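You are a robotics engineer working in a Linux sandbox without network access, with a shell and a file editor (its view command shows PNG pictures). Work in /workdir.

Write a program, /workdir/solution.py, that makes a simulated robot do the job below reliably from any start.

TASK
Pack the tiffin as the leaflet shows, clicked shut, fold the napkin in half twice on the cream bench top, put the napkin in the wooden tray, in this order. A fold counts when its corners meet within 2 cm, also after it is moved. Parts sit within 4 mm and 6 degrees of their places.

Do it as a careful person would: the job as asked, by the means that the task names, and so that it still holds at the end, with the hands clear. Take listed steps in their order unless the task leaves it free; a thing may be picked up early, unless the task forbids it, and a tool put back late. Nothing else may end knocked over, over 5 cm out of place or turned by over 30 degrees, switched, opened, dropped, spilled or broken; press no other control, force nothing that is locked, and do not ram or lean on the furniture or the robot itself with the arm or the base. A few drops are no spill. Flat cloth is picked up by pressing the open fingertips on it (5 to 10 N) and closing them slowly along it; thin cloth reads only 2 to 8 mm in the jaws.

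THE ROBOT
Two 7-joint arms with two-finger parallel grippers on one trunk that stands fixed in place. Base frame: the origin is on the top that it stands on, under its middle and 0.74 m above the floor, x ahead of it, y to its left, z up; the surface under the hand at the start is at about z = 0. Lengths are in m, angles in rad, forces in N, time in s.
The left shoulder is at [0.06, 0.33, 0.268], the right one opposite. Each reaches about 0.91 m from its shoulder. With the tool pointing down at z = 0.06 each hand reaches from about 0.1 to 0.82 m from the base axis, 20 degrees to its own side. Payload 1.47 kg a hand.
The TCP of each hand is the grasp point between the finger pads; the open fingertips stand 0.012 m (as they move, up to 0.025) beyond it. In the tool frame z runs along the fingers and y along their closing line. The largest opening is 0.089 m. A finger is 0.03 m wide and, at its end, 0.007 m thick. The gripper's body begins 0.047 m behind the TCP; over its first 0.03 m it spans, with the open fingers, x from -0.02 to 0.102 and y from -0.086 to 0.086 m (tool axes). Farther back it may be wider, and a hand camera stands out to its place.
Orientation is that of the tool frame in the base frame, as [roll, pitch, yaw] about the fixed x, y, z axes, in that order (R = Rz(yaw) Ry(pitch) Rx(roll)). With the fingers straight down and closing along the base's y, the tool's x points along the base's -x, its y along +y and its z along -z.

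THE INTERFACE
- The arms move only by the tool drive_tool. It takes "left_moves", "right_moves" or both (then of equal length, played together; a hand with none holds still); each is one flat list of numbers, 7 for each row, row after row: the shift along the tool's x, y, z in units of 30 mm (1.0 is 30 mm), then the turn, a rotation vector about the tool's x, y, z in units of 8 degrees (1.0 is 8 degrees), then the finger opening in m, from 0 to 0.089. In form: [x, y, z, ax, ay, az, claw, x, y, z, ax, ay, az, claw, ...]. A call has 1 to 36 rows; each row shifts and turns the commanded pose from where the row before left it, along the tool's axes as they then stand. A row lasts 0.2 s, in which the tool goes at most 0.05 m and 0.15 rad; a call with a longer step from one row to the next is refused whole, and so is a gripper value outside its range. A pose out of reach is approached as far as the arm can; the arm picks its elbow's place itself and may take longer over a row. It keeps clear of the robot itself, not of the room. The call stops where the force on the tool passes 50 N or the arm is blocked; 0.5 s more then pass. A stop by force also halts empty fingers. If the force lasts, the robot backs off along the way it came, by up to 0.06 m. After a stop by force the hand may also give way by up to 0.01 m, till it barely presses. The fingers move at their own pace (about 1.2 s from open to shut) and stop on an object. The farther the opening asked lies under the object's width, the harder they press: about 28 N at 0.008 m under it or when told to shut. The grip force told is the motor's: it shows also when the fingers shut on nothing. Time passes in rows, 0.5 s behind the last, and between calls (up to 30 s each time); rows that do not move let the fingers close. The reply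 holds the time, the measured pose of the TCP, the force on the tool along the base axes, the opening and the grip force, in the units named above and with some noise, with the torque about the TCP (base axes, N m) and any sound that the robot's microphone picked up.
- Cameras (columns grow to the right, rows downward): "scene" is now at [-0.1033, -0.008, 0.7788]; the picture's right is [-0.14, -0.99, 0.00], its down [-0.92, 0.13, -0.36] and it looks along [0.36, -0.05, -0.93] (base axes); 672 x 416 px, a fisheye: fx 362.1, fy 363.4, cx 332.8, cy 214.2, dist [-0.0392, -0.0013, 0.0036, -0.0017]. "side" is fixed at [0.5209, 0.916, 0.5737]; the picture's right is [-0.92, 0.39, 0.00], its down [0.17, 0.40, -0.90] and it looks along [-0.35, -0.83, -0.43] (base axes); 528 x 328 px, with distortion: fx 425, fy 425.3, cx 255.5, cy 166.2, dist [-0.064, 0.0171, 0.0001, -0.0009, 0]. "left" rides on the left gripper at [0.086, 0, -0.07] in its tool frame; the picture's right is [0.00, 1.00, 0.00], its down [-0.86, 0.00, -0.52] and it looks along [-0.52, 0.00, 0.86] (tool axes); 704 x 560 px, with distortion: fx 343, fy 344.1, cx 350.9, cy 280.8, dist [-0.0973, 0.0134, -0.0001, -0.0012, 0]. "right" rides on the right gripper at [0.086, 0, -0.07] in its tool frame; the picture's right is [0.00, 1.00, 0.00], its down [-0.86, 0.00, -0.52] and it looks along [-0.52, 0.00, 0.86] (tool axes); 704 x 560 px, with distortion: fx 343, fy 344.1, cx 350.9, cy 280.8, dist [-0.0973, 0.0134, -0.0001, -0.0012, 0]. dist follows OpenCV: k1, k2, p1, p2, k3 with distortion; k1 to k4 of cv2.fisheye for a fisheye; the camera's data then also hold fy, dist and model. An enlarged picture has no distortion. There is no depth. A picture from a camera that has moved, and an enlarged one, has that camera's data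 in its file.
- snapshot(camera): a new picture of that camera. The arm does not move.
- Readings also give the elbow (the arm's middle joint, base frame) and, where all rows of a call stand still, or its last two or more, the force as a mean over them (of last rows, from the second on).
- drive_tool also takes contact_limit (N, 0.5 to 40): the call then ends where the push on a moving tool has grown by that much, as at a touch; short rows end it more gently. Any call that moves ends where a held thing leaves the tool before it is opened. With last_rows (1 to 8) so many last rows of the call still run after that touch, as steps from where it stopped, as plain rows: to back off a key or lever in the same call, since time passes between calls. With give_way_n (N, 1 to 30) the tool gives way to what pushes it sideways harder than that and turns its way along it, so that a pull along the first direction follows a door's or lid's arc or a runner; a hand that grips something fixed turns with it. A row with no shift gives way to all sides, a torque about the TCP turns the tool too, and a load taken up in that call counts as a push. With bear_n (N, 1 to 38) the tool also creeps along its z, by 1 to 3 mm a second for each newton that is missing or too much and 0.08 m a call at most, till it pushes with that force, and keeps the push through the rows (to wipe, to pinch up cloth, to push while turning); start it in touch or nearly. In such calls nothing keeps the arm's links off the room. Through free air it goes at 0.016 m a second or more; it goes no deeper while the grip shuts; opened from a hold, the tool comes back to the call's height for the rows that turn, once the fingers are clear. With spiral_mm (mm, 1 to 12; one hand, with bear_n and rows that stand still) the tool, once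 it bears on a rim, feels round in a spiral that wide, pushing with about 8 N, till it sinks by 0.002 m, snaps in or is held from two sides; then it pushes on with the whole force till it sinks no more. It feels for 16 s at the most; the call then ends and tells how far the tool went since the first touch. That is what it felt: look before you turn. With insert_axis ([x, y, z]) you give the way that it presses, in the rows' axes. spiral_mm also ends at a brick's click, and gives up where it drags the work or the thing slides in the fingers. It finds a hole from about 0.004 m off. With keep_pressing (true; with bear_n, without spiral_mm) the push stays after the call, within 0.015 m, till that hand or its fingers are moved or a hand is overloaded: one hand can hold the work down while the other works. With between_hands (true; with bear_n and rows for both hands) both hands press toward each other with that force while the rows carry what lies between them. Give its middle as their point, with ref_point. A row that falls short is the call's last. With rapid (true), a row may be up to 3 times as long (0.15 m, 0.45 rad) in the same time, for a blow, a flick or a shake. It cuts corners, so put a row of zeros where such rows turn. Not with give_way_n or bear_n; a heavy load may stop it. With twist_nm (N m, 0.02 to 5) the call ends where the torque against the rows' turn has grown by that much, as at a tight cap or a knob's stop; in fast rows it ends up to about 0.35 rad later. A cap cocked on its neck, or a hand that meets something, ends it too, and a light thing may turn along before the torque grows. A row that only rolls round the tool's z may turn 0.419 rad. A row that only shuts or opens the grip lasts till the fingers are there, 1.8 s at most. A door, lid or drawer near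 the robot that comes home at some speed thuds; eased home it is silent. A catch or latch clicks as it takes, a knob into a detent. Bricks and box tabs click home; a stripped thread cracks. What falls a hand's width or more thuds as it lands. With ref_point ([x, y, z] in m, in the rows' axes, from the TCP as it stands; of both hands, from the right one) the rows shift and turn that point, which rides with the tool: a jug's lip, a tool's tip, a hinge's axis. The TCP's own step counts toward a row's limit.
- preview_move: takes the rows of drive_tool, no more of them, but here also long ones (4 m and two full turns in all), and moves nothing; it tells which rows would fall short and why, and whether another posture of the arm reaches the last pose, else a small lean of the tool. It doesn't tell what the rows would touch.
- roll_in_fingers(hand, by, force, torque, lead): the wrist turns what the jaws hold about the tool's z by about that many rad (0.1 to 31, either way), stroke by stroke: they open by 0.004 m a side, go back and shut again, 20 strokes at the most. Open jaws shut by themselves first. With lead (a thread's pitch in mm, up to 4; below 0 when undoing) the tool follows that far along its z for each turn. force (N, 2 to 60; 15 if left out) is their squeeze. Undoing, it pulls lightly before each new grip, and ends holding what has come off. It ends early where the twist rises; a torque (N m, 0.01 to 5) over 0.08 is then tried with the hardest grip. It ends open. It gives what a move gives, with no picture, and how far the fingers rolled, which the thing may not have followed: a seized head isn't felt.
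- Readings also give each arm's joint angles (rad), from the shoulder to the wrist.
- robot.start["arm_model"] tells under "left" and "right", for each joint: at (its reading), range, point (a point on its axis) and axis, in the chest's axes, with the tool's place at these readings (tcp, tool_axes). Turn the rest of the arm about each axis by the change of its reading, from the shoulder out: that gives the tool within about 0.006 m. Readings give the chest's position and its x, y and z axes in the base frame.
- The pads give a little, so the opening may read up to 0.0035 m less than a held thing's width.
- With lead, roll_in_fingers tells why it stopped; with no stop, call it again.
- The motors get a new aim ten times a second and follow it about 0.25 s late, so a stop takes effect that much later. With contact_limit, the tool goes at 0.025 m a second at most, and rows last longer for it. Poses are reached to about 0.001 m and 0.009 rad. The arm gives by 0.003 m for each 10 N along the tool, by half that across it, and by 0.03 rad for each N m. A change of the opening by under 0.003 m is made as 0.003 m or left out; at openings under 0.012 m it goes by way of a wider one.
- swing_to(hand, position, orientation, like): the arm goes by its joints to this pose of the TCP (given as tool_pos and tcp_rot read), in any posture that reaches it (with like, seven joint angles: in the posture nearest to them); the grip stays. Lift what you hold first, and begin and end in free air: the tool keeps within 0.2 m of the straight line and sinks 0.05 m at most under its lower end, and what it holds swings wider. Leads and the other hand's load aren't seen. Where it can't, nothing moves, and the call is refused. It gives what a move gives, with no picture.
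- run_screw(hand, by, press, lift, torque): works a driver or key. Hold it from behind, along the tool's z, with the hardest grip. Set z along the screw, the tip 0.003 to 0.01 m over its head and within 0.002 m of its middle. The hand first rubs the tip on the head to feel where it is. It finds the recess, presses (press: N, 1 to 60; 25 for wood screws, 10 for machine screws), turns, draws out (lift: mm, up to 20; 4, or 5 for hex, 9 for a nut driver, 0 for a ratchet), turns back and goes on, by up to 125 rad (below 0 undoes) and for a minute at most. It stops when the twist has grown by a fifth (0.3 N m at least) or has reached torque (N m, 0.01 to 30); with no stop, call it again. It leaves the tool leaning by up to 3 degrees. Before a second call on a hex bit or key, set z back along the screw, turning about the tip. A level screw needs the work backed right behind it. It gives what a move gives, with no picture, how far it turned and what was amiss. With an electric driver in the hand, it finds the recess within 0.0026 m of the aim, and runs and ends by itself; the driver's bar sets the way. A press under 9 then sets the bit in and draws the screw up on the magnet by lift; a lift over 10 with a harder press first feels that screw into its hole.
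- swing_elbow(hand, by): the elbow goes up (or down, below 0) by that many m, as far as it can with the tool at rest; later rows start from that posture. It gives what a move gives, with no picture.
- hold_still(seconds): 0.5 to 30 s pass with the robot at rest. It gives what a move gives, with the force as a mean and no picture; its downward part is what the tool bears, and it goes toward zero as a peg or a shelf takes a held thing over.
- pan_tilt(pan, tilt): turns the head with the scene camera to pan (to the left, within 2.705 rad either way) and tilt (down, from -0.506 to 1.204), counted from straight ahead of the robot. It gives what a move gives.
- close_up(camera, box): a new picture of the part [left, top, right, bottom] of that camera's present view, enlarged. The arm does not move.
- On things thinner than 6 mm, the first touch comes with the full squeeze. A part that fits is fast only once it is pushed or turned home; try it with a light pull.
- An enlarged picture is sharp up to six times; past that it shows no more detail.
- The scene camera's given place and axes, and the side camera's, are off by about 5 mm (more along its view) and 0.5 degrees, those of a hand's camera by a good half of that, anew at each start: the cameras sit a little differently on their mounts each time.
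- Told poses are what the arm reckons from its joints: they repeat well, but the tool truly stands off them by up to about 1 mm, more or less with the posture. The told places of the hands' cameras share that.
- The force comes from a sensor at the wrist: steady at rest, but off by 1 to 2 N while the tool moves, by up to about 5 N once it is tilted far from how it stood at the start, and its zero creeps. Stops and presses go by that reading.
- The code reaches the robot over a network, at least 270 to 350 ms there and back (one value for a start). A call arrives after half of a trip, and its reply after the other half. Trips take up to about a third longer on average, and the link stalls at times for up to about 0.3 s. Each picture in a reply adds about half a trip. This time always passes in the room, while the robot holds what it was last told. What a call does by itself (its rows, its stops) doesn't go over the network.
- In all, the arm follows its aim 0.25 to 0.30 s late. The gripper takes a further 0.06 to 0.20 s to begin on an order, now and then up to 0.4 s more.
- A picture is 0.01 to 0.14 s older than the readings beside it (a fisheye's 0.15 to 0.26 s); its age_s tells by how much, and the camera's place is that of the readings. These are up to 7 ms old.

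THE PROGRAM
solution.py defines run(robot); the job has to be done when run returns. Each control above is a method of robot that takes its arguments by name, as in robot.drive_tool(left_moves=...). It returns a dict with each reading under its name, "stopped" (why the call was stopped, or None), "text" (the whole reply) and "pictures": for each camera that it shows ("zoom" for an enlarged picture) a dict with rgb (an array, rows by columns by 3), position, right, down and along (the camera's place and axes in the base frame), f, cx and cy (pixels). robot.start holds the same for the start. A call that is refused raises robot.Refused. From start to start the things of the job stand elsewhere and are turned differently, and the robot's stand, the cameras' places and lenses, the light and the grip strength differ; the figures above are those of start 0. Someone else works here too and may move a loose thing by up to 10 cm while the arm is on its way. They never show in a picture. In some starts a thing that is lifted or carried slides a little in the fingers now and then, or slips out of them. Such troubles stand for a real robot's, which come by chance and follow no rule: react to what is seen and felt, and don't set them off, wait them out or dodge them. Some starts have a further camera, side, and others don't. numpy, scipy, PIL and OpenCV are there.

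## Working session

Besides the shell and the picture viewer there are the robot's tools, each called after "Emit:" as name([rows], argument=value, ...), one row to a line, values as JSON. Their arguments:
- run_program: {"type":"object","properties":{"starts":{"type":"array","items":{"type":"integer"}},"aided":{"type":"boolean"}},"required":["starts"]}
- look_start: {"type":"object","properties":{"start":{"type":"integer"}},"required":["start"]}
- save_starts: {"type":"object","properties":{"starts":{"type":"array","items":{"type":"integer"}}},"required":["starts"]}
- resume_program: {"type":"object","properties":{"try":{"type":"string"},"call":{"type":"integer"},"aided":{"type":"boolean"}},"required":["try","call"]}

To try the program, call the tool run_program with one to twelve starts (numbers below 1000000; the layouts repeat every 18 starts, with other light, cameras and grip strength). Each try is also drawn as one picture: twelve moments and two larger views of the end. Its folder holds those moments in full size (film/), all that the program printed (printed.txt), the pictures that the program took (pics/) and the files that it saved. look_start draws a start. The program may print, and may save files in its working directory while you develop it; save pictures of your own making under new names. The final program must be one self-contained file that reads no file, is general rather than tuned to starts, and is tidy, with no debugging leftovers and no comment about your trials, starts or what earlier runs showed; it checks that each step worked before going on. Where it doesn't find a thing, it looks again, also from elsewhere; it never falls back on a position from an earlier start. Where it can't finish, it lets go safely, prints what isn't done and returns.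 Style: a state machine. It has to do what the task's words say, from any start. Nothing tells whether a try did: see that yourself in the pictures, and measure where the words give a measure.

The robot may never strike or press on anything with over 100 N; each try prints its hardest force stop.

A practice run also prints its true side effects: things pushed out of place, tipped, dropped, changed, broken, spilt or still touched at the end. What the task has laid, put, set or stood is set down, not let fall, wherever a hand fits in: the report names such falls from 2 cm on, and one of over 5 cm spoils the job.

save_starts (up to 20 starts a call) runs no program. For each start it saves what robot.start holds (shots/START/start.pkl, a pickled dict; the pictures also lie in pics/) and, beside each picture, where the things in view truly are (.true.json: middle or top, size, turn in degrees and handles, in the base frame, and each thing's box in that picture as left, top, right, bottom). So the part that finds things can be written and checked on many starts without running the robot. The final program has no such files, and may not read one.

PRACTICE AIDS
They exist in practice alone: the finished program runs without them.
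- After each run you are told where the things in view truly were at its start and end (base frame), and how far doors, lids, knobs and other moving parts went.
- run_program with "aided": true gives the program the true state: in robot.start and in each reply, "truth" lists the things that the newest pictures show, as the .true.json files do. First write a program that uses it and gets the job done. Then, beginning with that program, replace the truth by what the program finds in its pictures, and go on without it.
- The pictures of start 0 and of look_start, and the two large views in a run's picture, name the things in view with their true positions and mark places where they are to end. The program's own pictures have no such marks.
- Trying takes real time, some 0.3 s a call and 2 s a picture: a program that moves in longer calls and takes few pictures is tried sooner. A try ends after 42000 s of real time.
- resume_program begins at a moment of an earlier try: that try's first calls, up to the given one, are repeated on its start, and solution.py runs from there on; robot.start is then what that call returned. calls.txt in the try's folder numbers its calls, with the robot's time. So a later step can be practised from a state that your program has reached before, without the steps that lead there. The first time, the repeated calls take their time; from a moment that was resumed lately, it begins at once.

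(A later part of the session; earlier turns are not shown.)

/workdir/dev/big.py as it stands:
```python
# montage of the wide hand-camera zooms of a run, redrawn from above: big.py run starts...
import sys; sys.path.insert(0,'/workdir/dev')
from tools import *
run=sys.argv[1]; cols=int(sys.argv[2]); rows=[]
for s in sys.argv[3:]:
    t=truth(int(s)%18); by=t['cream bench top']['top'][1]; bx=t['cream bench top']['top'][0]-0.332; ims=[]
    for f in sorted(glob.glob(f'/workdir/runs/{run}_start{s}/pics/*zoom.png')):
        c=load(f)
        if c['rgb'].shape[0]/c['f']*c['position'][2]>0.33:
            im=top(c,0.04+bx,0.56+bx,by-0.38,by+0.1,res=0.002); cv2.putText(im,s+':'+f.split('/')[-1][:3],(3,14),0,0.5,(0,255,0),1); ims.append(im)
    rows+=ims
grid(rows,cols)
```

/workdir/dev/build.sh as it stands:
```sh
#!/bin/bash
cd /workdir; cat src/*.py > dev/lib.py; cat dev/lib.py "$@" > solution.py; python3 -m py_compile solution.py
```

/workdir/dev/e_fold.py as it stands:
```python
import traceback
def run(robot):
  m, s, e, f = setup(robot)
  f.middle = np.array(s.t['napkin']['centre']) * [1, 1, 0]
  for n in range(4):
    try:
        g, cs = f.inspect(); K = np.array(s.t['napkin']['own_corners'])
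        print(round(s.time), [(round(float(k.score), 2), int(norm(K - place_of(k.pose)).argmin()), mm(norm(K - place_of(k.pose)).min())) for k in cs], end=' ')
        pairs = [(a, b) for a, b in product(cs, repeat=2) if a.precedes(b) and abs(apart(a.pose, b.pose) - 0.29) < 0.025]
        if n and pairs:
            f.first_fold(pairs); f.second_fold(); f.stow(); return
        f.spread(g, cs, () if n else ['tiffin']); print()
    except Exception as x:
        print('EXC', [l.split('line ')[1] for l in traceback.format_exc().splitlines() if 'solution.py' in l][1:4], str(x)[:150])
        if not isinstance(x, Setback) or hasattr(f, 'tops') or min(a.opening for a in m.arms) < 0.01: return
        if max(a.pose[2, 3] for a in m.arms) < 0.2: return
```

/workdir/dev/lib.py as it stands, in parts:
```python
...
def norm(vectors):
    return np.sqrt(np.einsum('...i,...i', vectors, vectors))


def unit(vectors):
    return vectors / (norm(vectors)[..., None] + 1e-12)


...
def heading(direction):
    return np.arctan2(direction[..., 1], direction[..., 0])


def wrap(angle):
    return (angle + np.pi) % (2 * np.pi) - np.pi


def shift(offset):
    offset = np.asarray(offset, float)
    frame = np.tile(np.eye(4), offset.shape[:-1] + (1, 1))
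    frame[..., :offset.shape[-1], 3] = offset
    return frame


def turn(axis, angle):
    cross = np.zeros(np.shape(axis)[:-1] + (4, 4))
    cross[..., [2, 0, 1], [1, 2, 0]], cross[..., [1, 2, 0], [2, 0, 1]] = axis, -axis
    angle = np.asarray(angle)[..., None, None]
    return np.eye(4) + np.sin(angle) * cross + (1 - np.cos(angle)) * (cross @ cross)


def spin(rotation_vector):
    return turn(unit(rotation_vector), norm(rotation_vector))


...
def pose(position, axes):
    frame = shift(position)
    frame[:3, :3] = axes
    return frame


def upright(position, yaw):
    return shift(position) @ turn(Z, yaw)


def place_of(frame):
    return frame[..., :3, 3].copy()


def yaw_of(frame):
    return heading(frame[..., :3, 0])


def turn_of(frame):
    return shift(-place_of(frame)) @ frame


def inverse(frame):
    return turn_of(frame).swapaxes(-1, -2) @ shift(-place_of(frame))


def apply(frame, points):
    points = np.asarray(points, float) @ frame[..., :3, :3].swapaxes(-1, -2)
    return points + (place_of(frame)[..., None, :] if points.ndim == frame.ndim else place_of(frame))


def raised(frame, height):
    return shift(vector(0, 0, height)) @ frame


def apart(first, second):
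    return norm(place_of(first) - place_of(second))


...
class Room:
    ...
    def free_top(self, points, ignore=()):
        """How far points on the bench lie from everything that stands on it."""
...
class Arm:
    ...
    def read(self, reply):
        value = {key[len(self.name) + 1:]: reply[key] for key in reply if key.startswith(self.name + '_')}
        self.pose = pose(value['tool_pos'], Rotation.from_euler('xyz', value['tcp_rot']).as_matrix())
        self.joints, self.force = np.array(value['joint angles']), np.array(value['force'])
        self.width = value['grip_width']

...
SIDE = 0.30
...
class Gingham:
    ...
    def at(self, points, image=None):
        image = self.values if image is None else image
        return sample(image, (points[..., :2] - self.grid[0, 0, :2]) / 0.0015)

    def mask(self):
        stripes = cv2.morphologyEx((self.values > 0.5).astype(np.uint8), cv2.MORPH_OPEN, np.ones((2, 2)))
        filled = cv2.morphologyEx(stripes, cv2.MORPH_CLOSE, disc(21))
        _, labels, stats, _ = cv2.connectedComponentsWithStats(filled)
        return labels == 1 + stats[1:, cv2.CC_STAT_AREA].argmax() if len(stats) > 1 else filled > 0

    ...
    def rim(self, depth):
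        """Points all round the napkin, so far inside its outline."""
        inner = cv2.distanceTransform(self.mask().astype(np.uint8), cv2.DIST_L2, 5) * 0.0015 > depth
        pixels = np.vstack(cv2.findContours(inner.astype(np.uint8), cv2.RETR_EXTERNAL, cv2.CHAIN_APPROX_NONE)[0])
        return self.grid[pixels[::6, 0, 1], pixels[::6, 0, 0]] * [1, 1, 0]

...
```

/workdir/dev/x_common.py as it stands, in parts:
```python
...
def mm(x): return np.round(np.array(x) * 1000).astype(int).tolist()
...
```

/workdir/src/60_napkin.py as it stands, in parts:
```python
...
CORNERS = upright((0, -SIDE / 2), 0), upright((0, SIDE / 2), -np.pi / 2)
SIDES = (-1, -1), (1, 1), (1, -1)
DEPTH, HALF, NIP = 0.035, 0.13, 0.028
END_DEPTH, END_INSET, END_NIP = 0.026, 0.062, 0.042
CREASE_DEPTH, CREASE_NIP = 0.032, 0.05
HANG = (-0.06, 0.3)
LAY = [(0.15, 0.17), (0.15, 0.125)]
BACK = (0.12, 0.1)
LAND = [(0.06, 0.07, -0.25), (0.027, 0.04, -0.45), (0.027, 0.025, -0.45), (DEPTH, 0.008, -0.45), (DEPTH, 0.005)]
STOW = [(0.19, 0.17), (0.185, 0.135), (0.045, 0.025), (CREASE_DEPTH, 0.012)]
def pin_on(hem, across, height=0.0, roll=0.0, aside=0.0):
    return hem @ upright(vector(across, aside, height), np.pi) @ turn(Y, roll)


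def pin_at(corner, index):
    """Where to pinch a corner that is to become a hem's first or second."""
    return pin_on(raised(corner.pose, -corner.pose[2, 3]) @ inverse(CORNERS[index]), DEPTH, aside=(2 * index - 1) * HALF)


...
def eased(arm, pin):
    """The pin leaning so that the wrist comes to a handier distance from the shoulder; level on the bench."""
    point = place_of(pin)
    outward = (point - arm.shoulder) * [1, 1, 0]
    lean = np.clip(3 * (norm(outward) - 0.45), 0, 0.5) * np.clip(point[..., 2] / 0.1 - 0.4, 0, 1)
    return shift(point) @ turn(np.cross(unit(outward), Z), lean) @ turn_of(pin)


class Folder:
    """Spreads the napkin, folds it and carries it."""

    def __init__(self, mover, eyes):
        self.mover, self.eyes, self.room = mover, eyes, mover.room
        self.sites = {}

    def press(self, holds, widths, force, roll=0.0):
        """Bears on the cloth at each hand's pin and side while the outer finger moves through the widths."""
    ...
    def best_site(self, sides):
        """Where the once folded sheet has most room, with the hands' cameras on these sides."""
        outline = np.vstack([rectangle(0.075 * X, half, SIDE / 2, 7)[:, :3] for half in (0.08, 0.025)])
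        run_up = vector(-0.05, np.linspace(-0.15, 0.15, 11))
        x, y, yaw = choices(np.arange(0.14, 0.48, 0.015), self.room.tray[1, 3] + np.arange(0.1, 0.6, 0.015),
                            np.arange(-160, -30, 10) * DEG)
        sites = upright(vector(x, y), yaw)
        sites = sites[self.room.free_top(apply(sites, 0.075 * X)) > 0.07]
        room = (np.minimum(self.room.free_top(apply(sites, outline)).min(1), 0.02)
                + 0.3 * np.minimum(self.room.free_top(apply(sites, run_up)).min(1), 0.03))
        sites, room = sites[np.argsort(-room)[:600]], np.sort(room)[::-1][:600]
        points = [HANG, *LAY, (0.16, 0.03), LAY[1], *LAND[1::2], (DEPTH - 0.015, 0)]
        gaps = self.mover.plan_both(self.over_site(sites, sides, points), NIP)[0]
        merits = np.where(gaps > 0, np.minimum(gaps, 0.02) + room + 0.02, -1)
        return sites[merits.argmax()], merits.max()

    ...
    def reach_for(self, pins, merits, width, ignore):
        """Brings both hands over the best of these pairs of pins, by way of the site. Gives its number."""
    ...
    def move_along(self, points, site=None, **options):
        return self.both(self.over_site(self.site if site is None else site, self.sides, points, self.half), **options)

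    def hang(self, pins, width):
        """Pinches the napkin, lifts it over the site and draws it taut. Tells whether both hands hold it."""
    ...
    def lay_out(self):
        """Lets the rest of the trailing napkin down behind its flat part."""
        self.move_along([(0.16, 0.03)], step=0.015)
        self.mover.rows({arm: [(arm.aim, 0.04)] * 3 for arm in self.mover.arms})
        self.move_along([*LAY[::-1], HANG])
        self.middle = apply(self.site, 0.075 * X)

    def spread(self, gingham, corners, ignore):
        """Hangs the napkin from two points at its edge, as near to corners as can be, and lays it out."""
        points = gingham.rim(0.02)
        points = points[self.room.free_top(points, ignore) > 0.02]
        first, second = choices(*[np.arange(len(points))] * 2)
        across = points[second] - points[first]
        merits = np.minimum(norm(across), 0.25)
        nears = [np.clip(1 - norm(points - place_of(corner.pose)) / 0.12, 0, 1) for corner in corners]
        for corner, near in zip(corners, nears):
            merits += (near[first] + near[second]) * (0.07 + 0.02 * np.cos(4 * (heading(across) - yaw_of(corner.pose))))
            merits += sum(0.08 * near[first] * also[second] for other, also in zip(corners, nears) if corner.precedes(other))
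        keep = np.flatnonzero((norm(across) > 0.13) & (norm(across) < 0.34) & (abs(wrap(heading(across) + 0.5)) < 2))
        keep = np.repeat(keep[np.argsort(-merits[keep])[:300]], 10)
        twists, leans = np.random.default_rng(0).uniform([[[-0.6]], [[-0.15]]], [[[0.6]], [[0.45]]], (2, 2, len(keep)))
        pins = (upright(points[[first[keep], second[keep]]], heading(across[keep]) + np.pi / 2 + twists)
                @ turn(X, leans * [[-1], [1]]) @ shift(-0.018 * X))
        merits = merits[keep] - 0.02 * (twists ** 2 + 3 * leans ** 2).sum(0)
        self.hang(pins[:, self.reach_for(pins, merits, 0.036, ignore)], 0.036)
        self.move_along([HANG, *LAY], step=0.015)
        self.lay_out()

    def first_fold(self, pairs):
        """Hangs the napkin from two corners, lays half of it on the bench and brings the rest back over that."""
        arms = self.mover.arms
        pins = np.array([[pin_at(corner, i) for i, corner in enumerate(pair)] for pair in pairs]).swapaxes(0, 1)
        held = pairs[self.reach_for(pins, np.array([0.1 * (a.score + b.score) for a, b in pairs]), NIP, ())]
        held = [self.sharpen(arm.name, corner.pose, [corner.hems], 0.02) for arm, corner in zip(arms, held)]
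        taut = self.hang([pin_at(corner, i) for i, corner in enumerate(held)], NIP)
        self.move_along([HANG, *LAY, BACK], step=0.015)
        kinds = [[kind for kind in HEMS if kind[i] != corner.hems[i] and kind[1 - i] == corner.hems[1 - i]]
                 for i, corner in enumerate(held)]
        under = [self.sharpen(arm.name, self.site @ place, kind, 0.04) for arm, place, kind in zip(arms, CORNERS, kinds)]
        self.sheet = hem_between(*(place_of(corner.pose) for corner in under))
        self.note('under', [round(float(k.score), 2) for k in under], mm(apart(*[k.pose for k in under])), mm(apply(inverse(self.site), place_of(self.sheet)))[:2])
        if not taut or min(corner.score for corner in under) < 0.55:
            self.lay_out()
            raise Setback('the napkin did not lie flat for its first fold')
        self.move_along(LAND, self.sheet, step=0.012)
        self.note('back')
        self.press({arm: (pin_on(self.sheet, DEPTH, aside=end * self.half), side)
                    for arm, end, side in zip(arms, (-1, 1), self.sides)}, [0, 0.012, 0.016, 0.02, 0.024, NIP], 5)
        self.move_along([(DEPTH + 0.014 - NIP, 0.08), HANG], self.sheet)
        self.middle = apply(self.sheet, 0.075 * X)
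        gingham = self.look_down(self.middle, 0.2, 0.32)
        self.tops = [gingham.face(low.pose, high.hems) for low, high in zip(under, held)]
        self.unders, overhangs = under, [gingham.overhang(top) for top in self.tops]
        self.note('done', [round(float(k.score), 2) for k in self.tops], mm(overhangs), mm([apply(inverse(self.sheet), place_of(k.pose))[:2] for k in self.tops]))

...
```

```bash
cd /workdir && cat dev/tools.py dev/t8.py dev/t15.py dev/t16.py dev/t10.py && ls runs | tail -30 | tr '\n' ' ' && python3 dev/big.py 040 4 $(ls -d runs/040_start* | sed 's/.*start//' | head -4 | tr '\n' ' ')
```

```text
import pickle, json, glob, cv2, numpy as np, sys, os
sys.path.insert(0,'/workdir/dev')
from base1 import project
def load(path):
    c=json.load(open(path[:-4]+'.json'))
    for k in ('position','right','down','along','dist'):
        if k in c: c[k]=np.array(c[k],float)
    c['rgb']=cv2.imread(path)[:,:,::-1].copy()
    return c
def start(s): return pickle.load(open(f'/workdir/shots/{s}/start.pkl','rb'))
def truth(s):
    th={}
    for f in glob.glob(f'/workdir/shots/{s}/pics/*.true.json'):
        for t in json.load(open(f))['things']: th[t['name']]=t
    return th
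def top(c, x0,x1,y0,y1,z=0,res=0.001):
    X,Y=np.meshgrid(np.arange(x1,x0,-res),np.arange(y1,y0,-res),indexing='ij')
    uv=project(c,np.stack([X,Y,X*0+z],-1)).astype(np.float32)
    return cv2.remap(c['rgb'],uv[...,0],uv[...,1],cv2.INTER_LINEAR)
def grid(ims,cols,out='/workdir/v/a.png'):
    H=max(i.shape[0] for i in ims); W=max(i.shape[1] for i in ims)
    ims=[cv2.copyMakeBorder(i,0,H-i.shape[0],0,W-i.shape[1],0) for i in ims]
    while len(ims)%cols: ims.append(np.zeros_like(ims[0]))
    cv2.imwrite(out,np.vstack([np.hstack(ims[r:r+cols]) for r in range(0,len(ims),cols)])[:,:,::-1])
# offline: plan the first spread in all layouts, using the start-1 picture shifted to each layout
from t10 import *
import lib; lib.mm=mm
class Rb: pass
class Stop(Exception): pass
v=vw('/workdir/runs/022_start1/pics/004_zoom.png'); v.white=bench_colour(v); c1=np.array(truth0(1)['cream bench top']['top'])
g=Gingham(v,np.array([0.356,-0.18,0]),0.27); cs0=[k for k in g.corners()[:4] if k.score>0.65]; grid0=g.grid.copy()
for s in map(int,sys.argv[1:]):
    t=truth0(s); d=np.array(t['cream bench top']['top'])-c1
    t.setdefault('yellow chopping board',{'centre':[0.35+d[0],0.275+d[1]],'yaw':-90})
    if 'napkin tray' not in t: print(s,'no tray'); continue
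    rb=Rb(); rb.start=start(s); m=Mover(rb); C=room_from_truth(m.room,t); f=Folder(m,None); t0=time.time()
    g.grid=grid0+d; cs=[Corner(shift(d)@k.pose,k.hems,k.score) for k in cs0]
    def travel(arm,goal,joints=None,ignore=()):
        if joints is None: joints=m.plan(arm,[goal],arm.opening)[1][0]
        r=next(m.routes(arm,goal,joints,ignore),None); out.append('X' if r is None else f'{r[0]}/{len(r[1])}/{r[2]}'); arm.joints,arm.pose,arm.aim=joints,goal,goal
    out=[]; m.travel=travel; m.allows=lambda *a:True; m.rows=lambda *a,**k:None; f.both=lambda *a,**k:None
    def note(*a): print(s,*a[1:],'from corners',mm([norm(np.array(p)/1000-k.pose[:2,3]) for p,k in zip(a[-1],cs)]),np.round([x[1] for x in f.sites.values()],3),end=' '); raise Stop
    f.note=note; m.rest(m.right)
    try: f.spread(g,cs,['tiffin'])
    except Stop: m.rest(m.left); print(out,round(time.time()-t0))
    except Setback as x: print(s,x)
from t10 import *
import lib; lib.mm=mm
class Rb: pass
def eased2(tilts):
  def eased(arm, pin):
    pin = pin @ turn(X, tilts[arm.name == 'right'])
    point = place_of(pin)
    outward = (point - arm.shoulder) * [1, 1, 0]
    lean = np.clip(3 * (norm(outward) - 0.45), 0, 0.6) * np.clip(point[..., 2] / 0.04 - 0.25, 0, 1)
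    return shift(point) @ turn(np.cross(unit(outward), Z), lean) @ turn_of(pin)
  return eased
for s in map(int,sys.argv[1:]):
  t=truth0(s); t.setdefault('yellow chopping board',{'centre':[0.35,t['cream bench top']['top'][1]+0.35],'yaw':-90})
  rb=Rb(); rb.start=start(s); m=Mover(rb); C=room_from_truth(m.room,t); f=Folder(m,None)
  outline = np.vstack([rectangle(0.075 * X, half, SIDE / 2, 7)[:, :3] for half in (0.08, 0.025)])
  x, y, yaw = choices(np.arange(0.24, 0.48, 0.015), m.room.tray[1, 3] + np.arange(0.15, 0.5, 0.015), np.arange(-150, -50, 10) * DEG)
  sites = upright(vector(x, y), yaw); room = m.room.free_top(apply(sites, outline)).min(1); sites, room = sites[room > 0], room[room > 0]
  print(s, len(sites), 'leaflet', mm(m.room.leaflet[:2,3]))
  for k in ((0,0),(0.2,0.2),(0.2,0),(0.35,0.35),(0.35,0.15)):
    lib.eased = eased2(k); out=[]
    for sides in ((-1,-1),(1,1),(1,-1),(-1,1)):
      gaps = m.plan_both(f.over_site(sites, sides, [HANG, *LAY, (0.13, 0.04), (0.06,0.07), (DEPTH, 0.005), (DEPTH - 0.015, 0)]), NIP)[0]
      me = np.where(gaps > 0, np.minimum(gaps, 0.02) + np.minimum(room, 0.02), -1); i = me.argmax()
      if gaps[i]>0: out.append(f'{sides} n={(gaps > 0).sum()} {mm(sites[i][:2, 3])} {round(yaw_of(sites[i]) / DEG)} gap {mm(gaps[i])} room {mm(room[i])}')
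    print('  ',k,*out,sep=' | ')
import sys; args=sys.argv[1:]; sys.argv=sys.argv[:1]
exec(open('t15.py').read())
s=int(args[0])
t=truth0(s); t.setdefault('yellow chopping board',{'centre':[0.35,t['cream bench top']['top'][1]+0.35],'yaw':-90})
rb=Rb(); rb.start=start(s); m=Mover(rb); C=room_from_truth(m.room,t); f=Folder(m,None)
def terms(arm,j,pj):
    column, upper, fore, kn, hand = arm.balls(j, NIP); links=joined(upper,fore); wide=joined(kn,hand)
    d=dict(hand=m.room.gap(hand),links=m.room.gap(links)-0.01,own=ball_gap(wide,joined(column,upper))-0.02,mast=ball_gap(wide,MAST)-0.012,lmast=ball_gap(links,MAST)-0.015,fore=ball_gap(fore,column)+0.01)
    if arm is m.left:
        P=m.right.balls(pj,NIP)
        for a,A in (('h',wide),('l',links)):
            for b,B in (('Col',P[0]),('Up',P[1]),('Fore',P[2]),('Hand',joined(P[3],P[4]))): d[a+b]=ball_gap(A,B)-0.02
    k=min(d,key=d.get); return d[k],arm.name[0].upper()+k
for x,y,yaw in eval(args[1]):
  site=upright((x,y),yaw*DEG); print(x,y,yaw)
  for tilts,sides in eval(args[2]):
    lib.eased=eased2(tilts)
    pts=[HANG,*LAY,(0.13,0.04),(0.06,0.07),(DEPTH,0.005),(DEPTH-0.015,0)]; W=f.over_site(site,sides,pts); out=[]
    for gl,gr in zip(*W):
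        best=(-9,'IK')
        for sl,sr in product((0,1,-1),(0,1,-1,1.8,-1.8)):
            (jl,okl),(jr,okr)=[a.solve(g[None],a.seeds(g[None],sw)) for a,g,sw in zip(m.arms,(gl,gr),(sl,sr))]
            if okl[0] and okr[0]: best=max(best,(*min(terms(m.left,jl[0],jr[0]),terms(m.right,jr[0],jl[0])),f'{sl},{sr}'))
        out.append(f'{best[1]}{mm(best[0])}({best[-1]})')
    print('  ',tilts,sides,*out)
from sv import *
from tools import load
exec(open('x_common.py').read())
def vw(f):
    c=load(f); v=View(c,np.eye(4),np.zeros(6),NOBODY,np.zeros((0,4))); return v
if __name__=='__main__':
  for f,w,c in (('022_start2/pics/059_zoom.png',0,(0.3,-0.03)),('022_start5/pics/053_zoom.png',0,(0.29,-0.03))):
    v=vw('/workdir/runs/'+f); v.white=bench_colour(v); g=Gingham(v,np.array([*c,0]),0.27)
    print([(k.hems,round(float(k.score),2),mm(place_of(k.pose))) for k in g.corners()[:6]])
023_start5 023_start6 024_start1 025_start1 026_start17 027_start17 028_start17 029_start17 030_start17 031_start17 032_start17 033_start17 034_start17 035_start17 036_start17 037_start17 038_start17 039_start0 040_start0 040_start1 040_start12 040_start17 040_start2 040_start5 041_start17 042_start0 042_start1 043_start17 044_start17 045_start17 
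```

View /workdir/v/a.png

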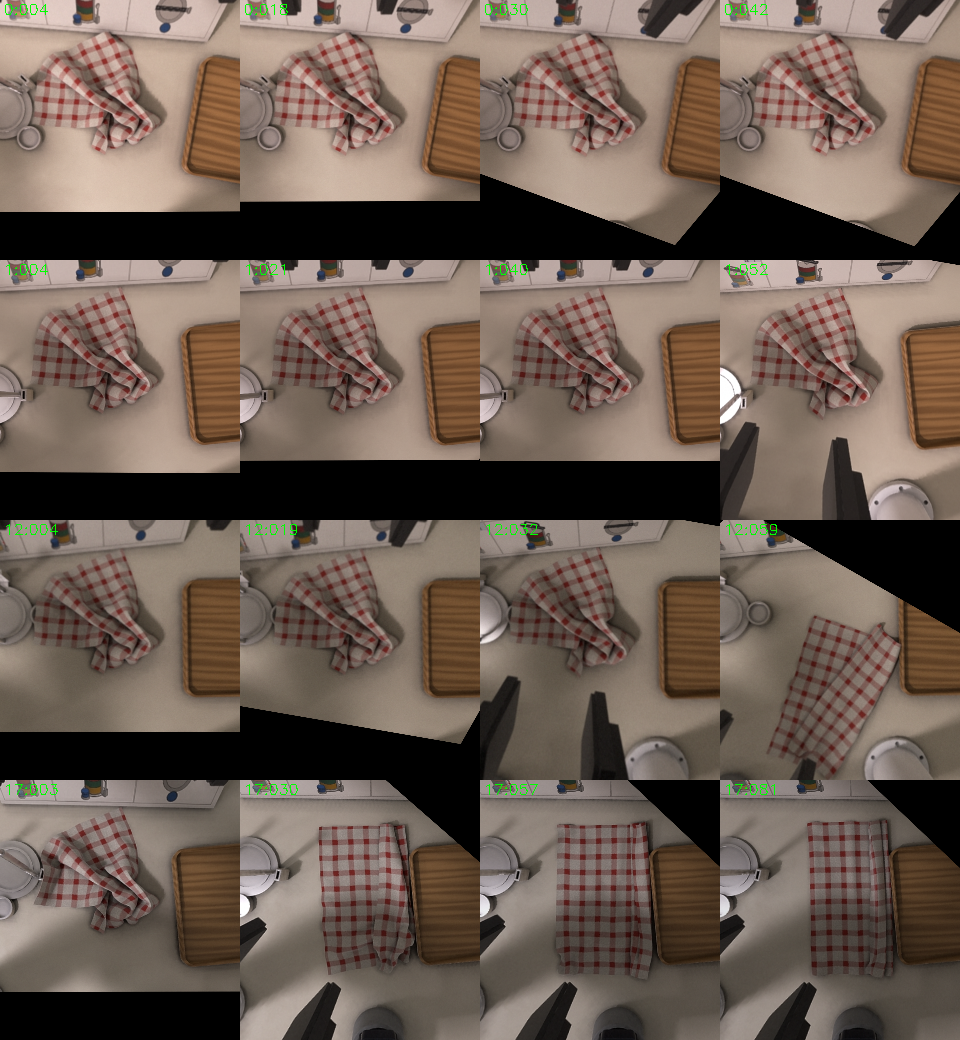

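```bash
cd /workdir && python3 - <<'E'
import re
p='src/60_napkin.py'; s=open(p).read()
s=s.replace("""LAND = [(0.06, 0.07, -0.25), (0.027, 0.04, -0.45), (0.027, 0.025, -0.45), (DEPTH, 0.008, -0.45), (DEPTH, 0.005)]""",
"""LAND = [(0.06, 0.07), (0.027, 0.04), (0.027, 0.025), (DEPTH, 0.008), (DEPTH, 0.005)]
SPREAD = [(-0.06, 0.26), (0.125, 0.14), (0.14, 0.04)]""")
s=s.replace("DEPTH, HALF, NIP = 0.035, 0.13, 0.028","DEPTH, HALF, NIP = 0.035, 0.13, 0.028\nSPREAD_DEPTH, SPREAD_NIP = 0.066, 0.036")
s=s.replace('''def pin_at(corner, index):
    """Where to pinch a corner that is to become a hem's first or second."""
    return pin_on(raised(corner.pose, -corner.pose[2, 3]) @ inverse(CORNERS[index]), DEPTH, aside=(2 * index - 1) * HALF)
''','''def pin_at(corner, index, depth=DEPTH):
    """Where to pinch a corner that is to become a hem's first or second."""
    hem = raised(corner.pose, -corner.pose[2, 3]) @ inverse(CORNERS[index])
    return pin_on(hem, depth, aside=(2 * index - 1) * HALF)
''')
a=s.index('def eased'); b=s.index('class Folder')
s=s[:a]+'''def eased(arm, pin):
    """The pin leaning toward a far shoulder and away from the other arm's column; level on the bench."""
    point = place_of(pin)
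    inward, off = (arm.shoulder - point) * [1, 1, 0], (point - arm.shoulder * [1, -1, 0]) * [1, 1, 0]
    lean = (unit(inward) * np.clip(3 * (norm(inward) - 0.45), 0, 0.6)[..., None]
            + unit(off) * np.clip(3 * (0.24 - norm(off)), 0, 0.25)[..., None])
    return shift(point) @ spin(np.cross(Z, lean) * np.clip(point[..., 2:] / 0.05 - 0.3, 0, 1)) @ turn_of(pin)


'''+s[b:]
s=s.replace("half, SIDE / 2, 7)[:, :3] for half in (0.08, 0.025)])","half, SIDE / 2, 12)[:, :3] for half in (0.08, 0.025)])")
s=s.replace("points = [HANG, *LAY, (0.16, 0.03), LAY[1], *LAND[1::2], (DEPTH - 0.015, 0)]","points = [HANG, *LAY, SPREAD[-1], LAY[1], *LAND[1::2], (DEPTH - 0.015, 0)]")
s=s.replace("self.move_along([(0.16, 0.03)], step=0.015)","self.move_along(SPREAD[-1:], step=0.015)")
a=s.index('    def spread('); b=s.index('    def first_fold')
s=s[:a]+'''    def spread(self, gingham, corners, ignore):
        """Hangs the napkin from two points at its edge, a little below two corners if it can, and lays it out."""
        dice, points = np.random.default_rng(0), gingham.rim(0.02)
        ends = dice.choice(points[self.room.free_top(points, ignore) > 0.02], (2, 150000))
        across = ends[1] - ends[0]
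        keep = (norm(across) > 0.11) & (norm(across) < 0.32) & (abs(wrap(heading(across) + 0.5)) < 2)
        ends, across = ends[:, keep], across[keep]
        twists, leans = dice.uniform([[[-0.7]], [[-0.15]]], [[[0.7]], [[0.45]]], (2, 2, len(across)))
        pins = (upright(ends, heading(across) + np.pi / 2 + twists) @ turn(X, leans * [[-1], [1]])
                @ shift(-SPREAD_NIP / 2 * X))
        deep = gingham.at(apply(pins, (SPREAD_DEPTH - 0.012) * X), gingham.mask().astype(np.float32))
        merits = np.minimum(norm(across), 0.25) + (0.02 * deep - 0.01 * twists ** 2 - 0.06 * leans ** 2).sum(0)
        for i, some in enumerate(pins):
            ideals = [pin_at(corner, i, SPREAD_DEPTH) for corner in corners]
            misses = [np.hypot(2 * apart(some, ideal), 0.1 * wrap(yaw_of(some) - yaw_of(ideal))) for ideal in ideals]
            merits -= np.min([np.full_like(merits, 0.2), *misses], axis=0)
        keep = np.argsort(-merits)[:2500]
        pins = pins[:, keep]
        self.hang(pins[:, self.reach_for(pins, merits[keep], SPREAD_NIP, ignore)], SPREAD_NIP)
        self.move_along([HANG, *SPREAD[:-1]], step=0.015)
        self.lay_out()

'''+s[b:]
open(p,'w').write(s)
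E
cat > /tmp/patch.py <<'E'
p='/workdir/dev/t8.py'; s=open(p).read()
s=s.replace("""'from corners',mm([norm(np.array(p)/1000-k.pose[:2,3]) for p,k in zip(a[-1],cs)])""","""'in corners',[min((mm(apply(inverse(k.pose),[p[0]/1000,p[1]/1000,0])[:2]) for k in cs),key=lambda q:np.hypot(*q)) for p in a[-1]]""")
open(p,'w').write(s)
E
python3 /tmp/patch.py; dev/build.sh && cd dev && (timeout 550 python3 t8.py 0 6 1 2 4 5 & timeout 550 python3 t8.py 17 12 10 11 3 7; wait)
```

```text
0 [305, -185] -90 (-1, -1) [[332, -212], [438, -323]] in corners [[73, 26], [20, 67]] [0.039 0.035 0.032] ['0.0/1/0.0', '0.0/1/0.0', '0.0/1/0.0', '0.0/2/0.0', '0.0/2/0.0'] 10
6 [305, -181] -90 (-1, -1) [[320, -205], [436, -318]] in corners [[67, 14], [25, 67]] [ 0.035  0.018 -1.   ] ['0.0/1/0.0', '0.0/1/0.0', '0.0/1/0.0', '0.0/2/0.0', '0.0/2/0.0'] 9
1 [320, -129] -100 (1, 1) [[331, -94], [437, -223]] in corners [[55, 23], [20, 68]] [0.065 0.066 0.063] ['0.0/1/0.0', '0.0/1/0.0', '0.0/1/0.0', '0.0/2/0.05', '0.05/2/0.0'] 10
2 [290, 68] -90 (-1, -1) [[331, 97], [447, -19]] in corners [[64, 24], [20, 58]] [0.059 0.042 0.041] ['0.0/1/0.16', '0.0/1/0.0', '0.1/1/0.0', '0.0/1/0.05', '0.05/1/0.0'] 11
4 [320, -129] -100 (1, 1) [[331, -103], [429, -227]] in corners [[64, 24], [20, 77]] [0.063 0.065 0.06 ] ['0.0/1/0.0', '0.0/1/0.0', '0.0/1/0.0', '0.0/2/0.05', '0.05/2/0.0'] 10
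5 [290, 71] -90 (-1, -1) [[329, 89], [437, -21]] in corners [[72, 23], [22, 68]] [0.059 0.044 0.044] ['0.0/1/0.1', '0.0/1/0.0', '0.1/1/0.0', '0.0/1/0.05', '0.05/1/0.0'] 11
17 [260, 112] -90 (-1, -1) [[282, 138], [387, 28]] in corners [[73, 26], [21, 68]] [0.058 0.034 0.034] ['0.0/2/0.0', '0.0/1/0.0', '0.0/2/0.0', '0.16/1/0.0', '0.0/1/0.16'] 12
12 [320, -137] -100 (1, 1) [[331, -112], [447, -218]] in corners [[73, 26], [21, 57]] [0.064 0.063 0.058] ['0.0/1/0.0', '0.0/1/0.0', '0.0/1/0.0', '0.0/2/0.05', '0.05/2/0.0'] 12
10 [305, -103] -100 (1, 1) [[332, -121], [437, -221]] in corners [[82, 28], [22, 68]] [0.06  0.059 0.059] ['0.0/1/0.0', '0.0/1/0.0', '0.0/1/0.0', '0.0/2/0.05', '0.05/2/0.0'] 10
11 [305, -146] -90 (-1, -1) [[329, -111], [437, -221]] in corners [[72, 23], [22, 68]] [0.065 0.064 0.063] ['0.0/1/0.0', '0.0/1/0.0', '0.0/1/0.0', '0.0/2/0.0', '0.0/2/0.0'] 11
3 [290, 85] -100 (-1, -1) [[332, 97], [436, -19]] in corners [[64, 25], [25, 68]] [0.064 0.053 0.049] ['0.0/1/0.16', '0.0/1/0.0', '0.1/1/0.0', '0.0/1/0.0', '0.0/1/0.0'] 11
7 [305, 65] -100 (-1, -1) [[331, 97], [437, -22]] in corners [[64, 24], [21, 68]] [0.069 0.063 0.063] ['0.0/1/0.16', '0.0/1/0.0', '0.1/1/0.0', '0.0/1/0.0', '0.0/1/0.0'] 11
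```

```bash
cd /workdir && dev/build.sh dev/x_common.py dev/e_fold.py
```

```text
(no output)
```

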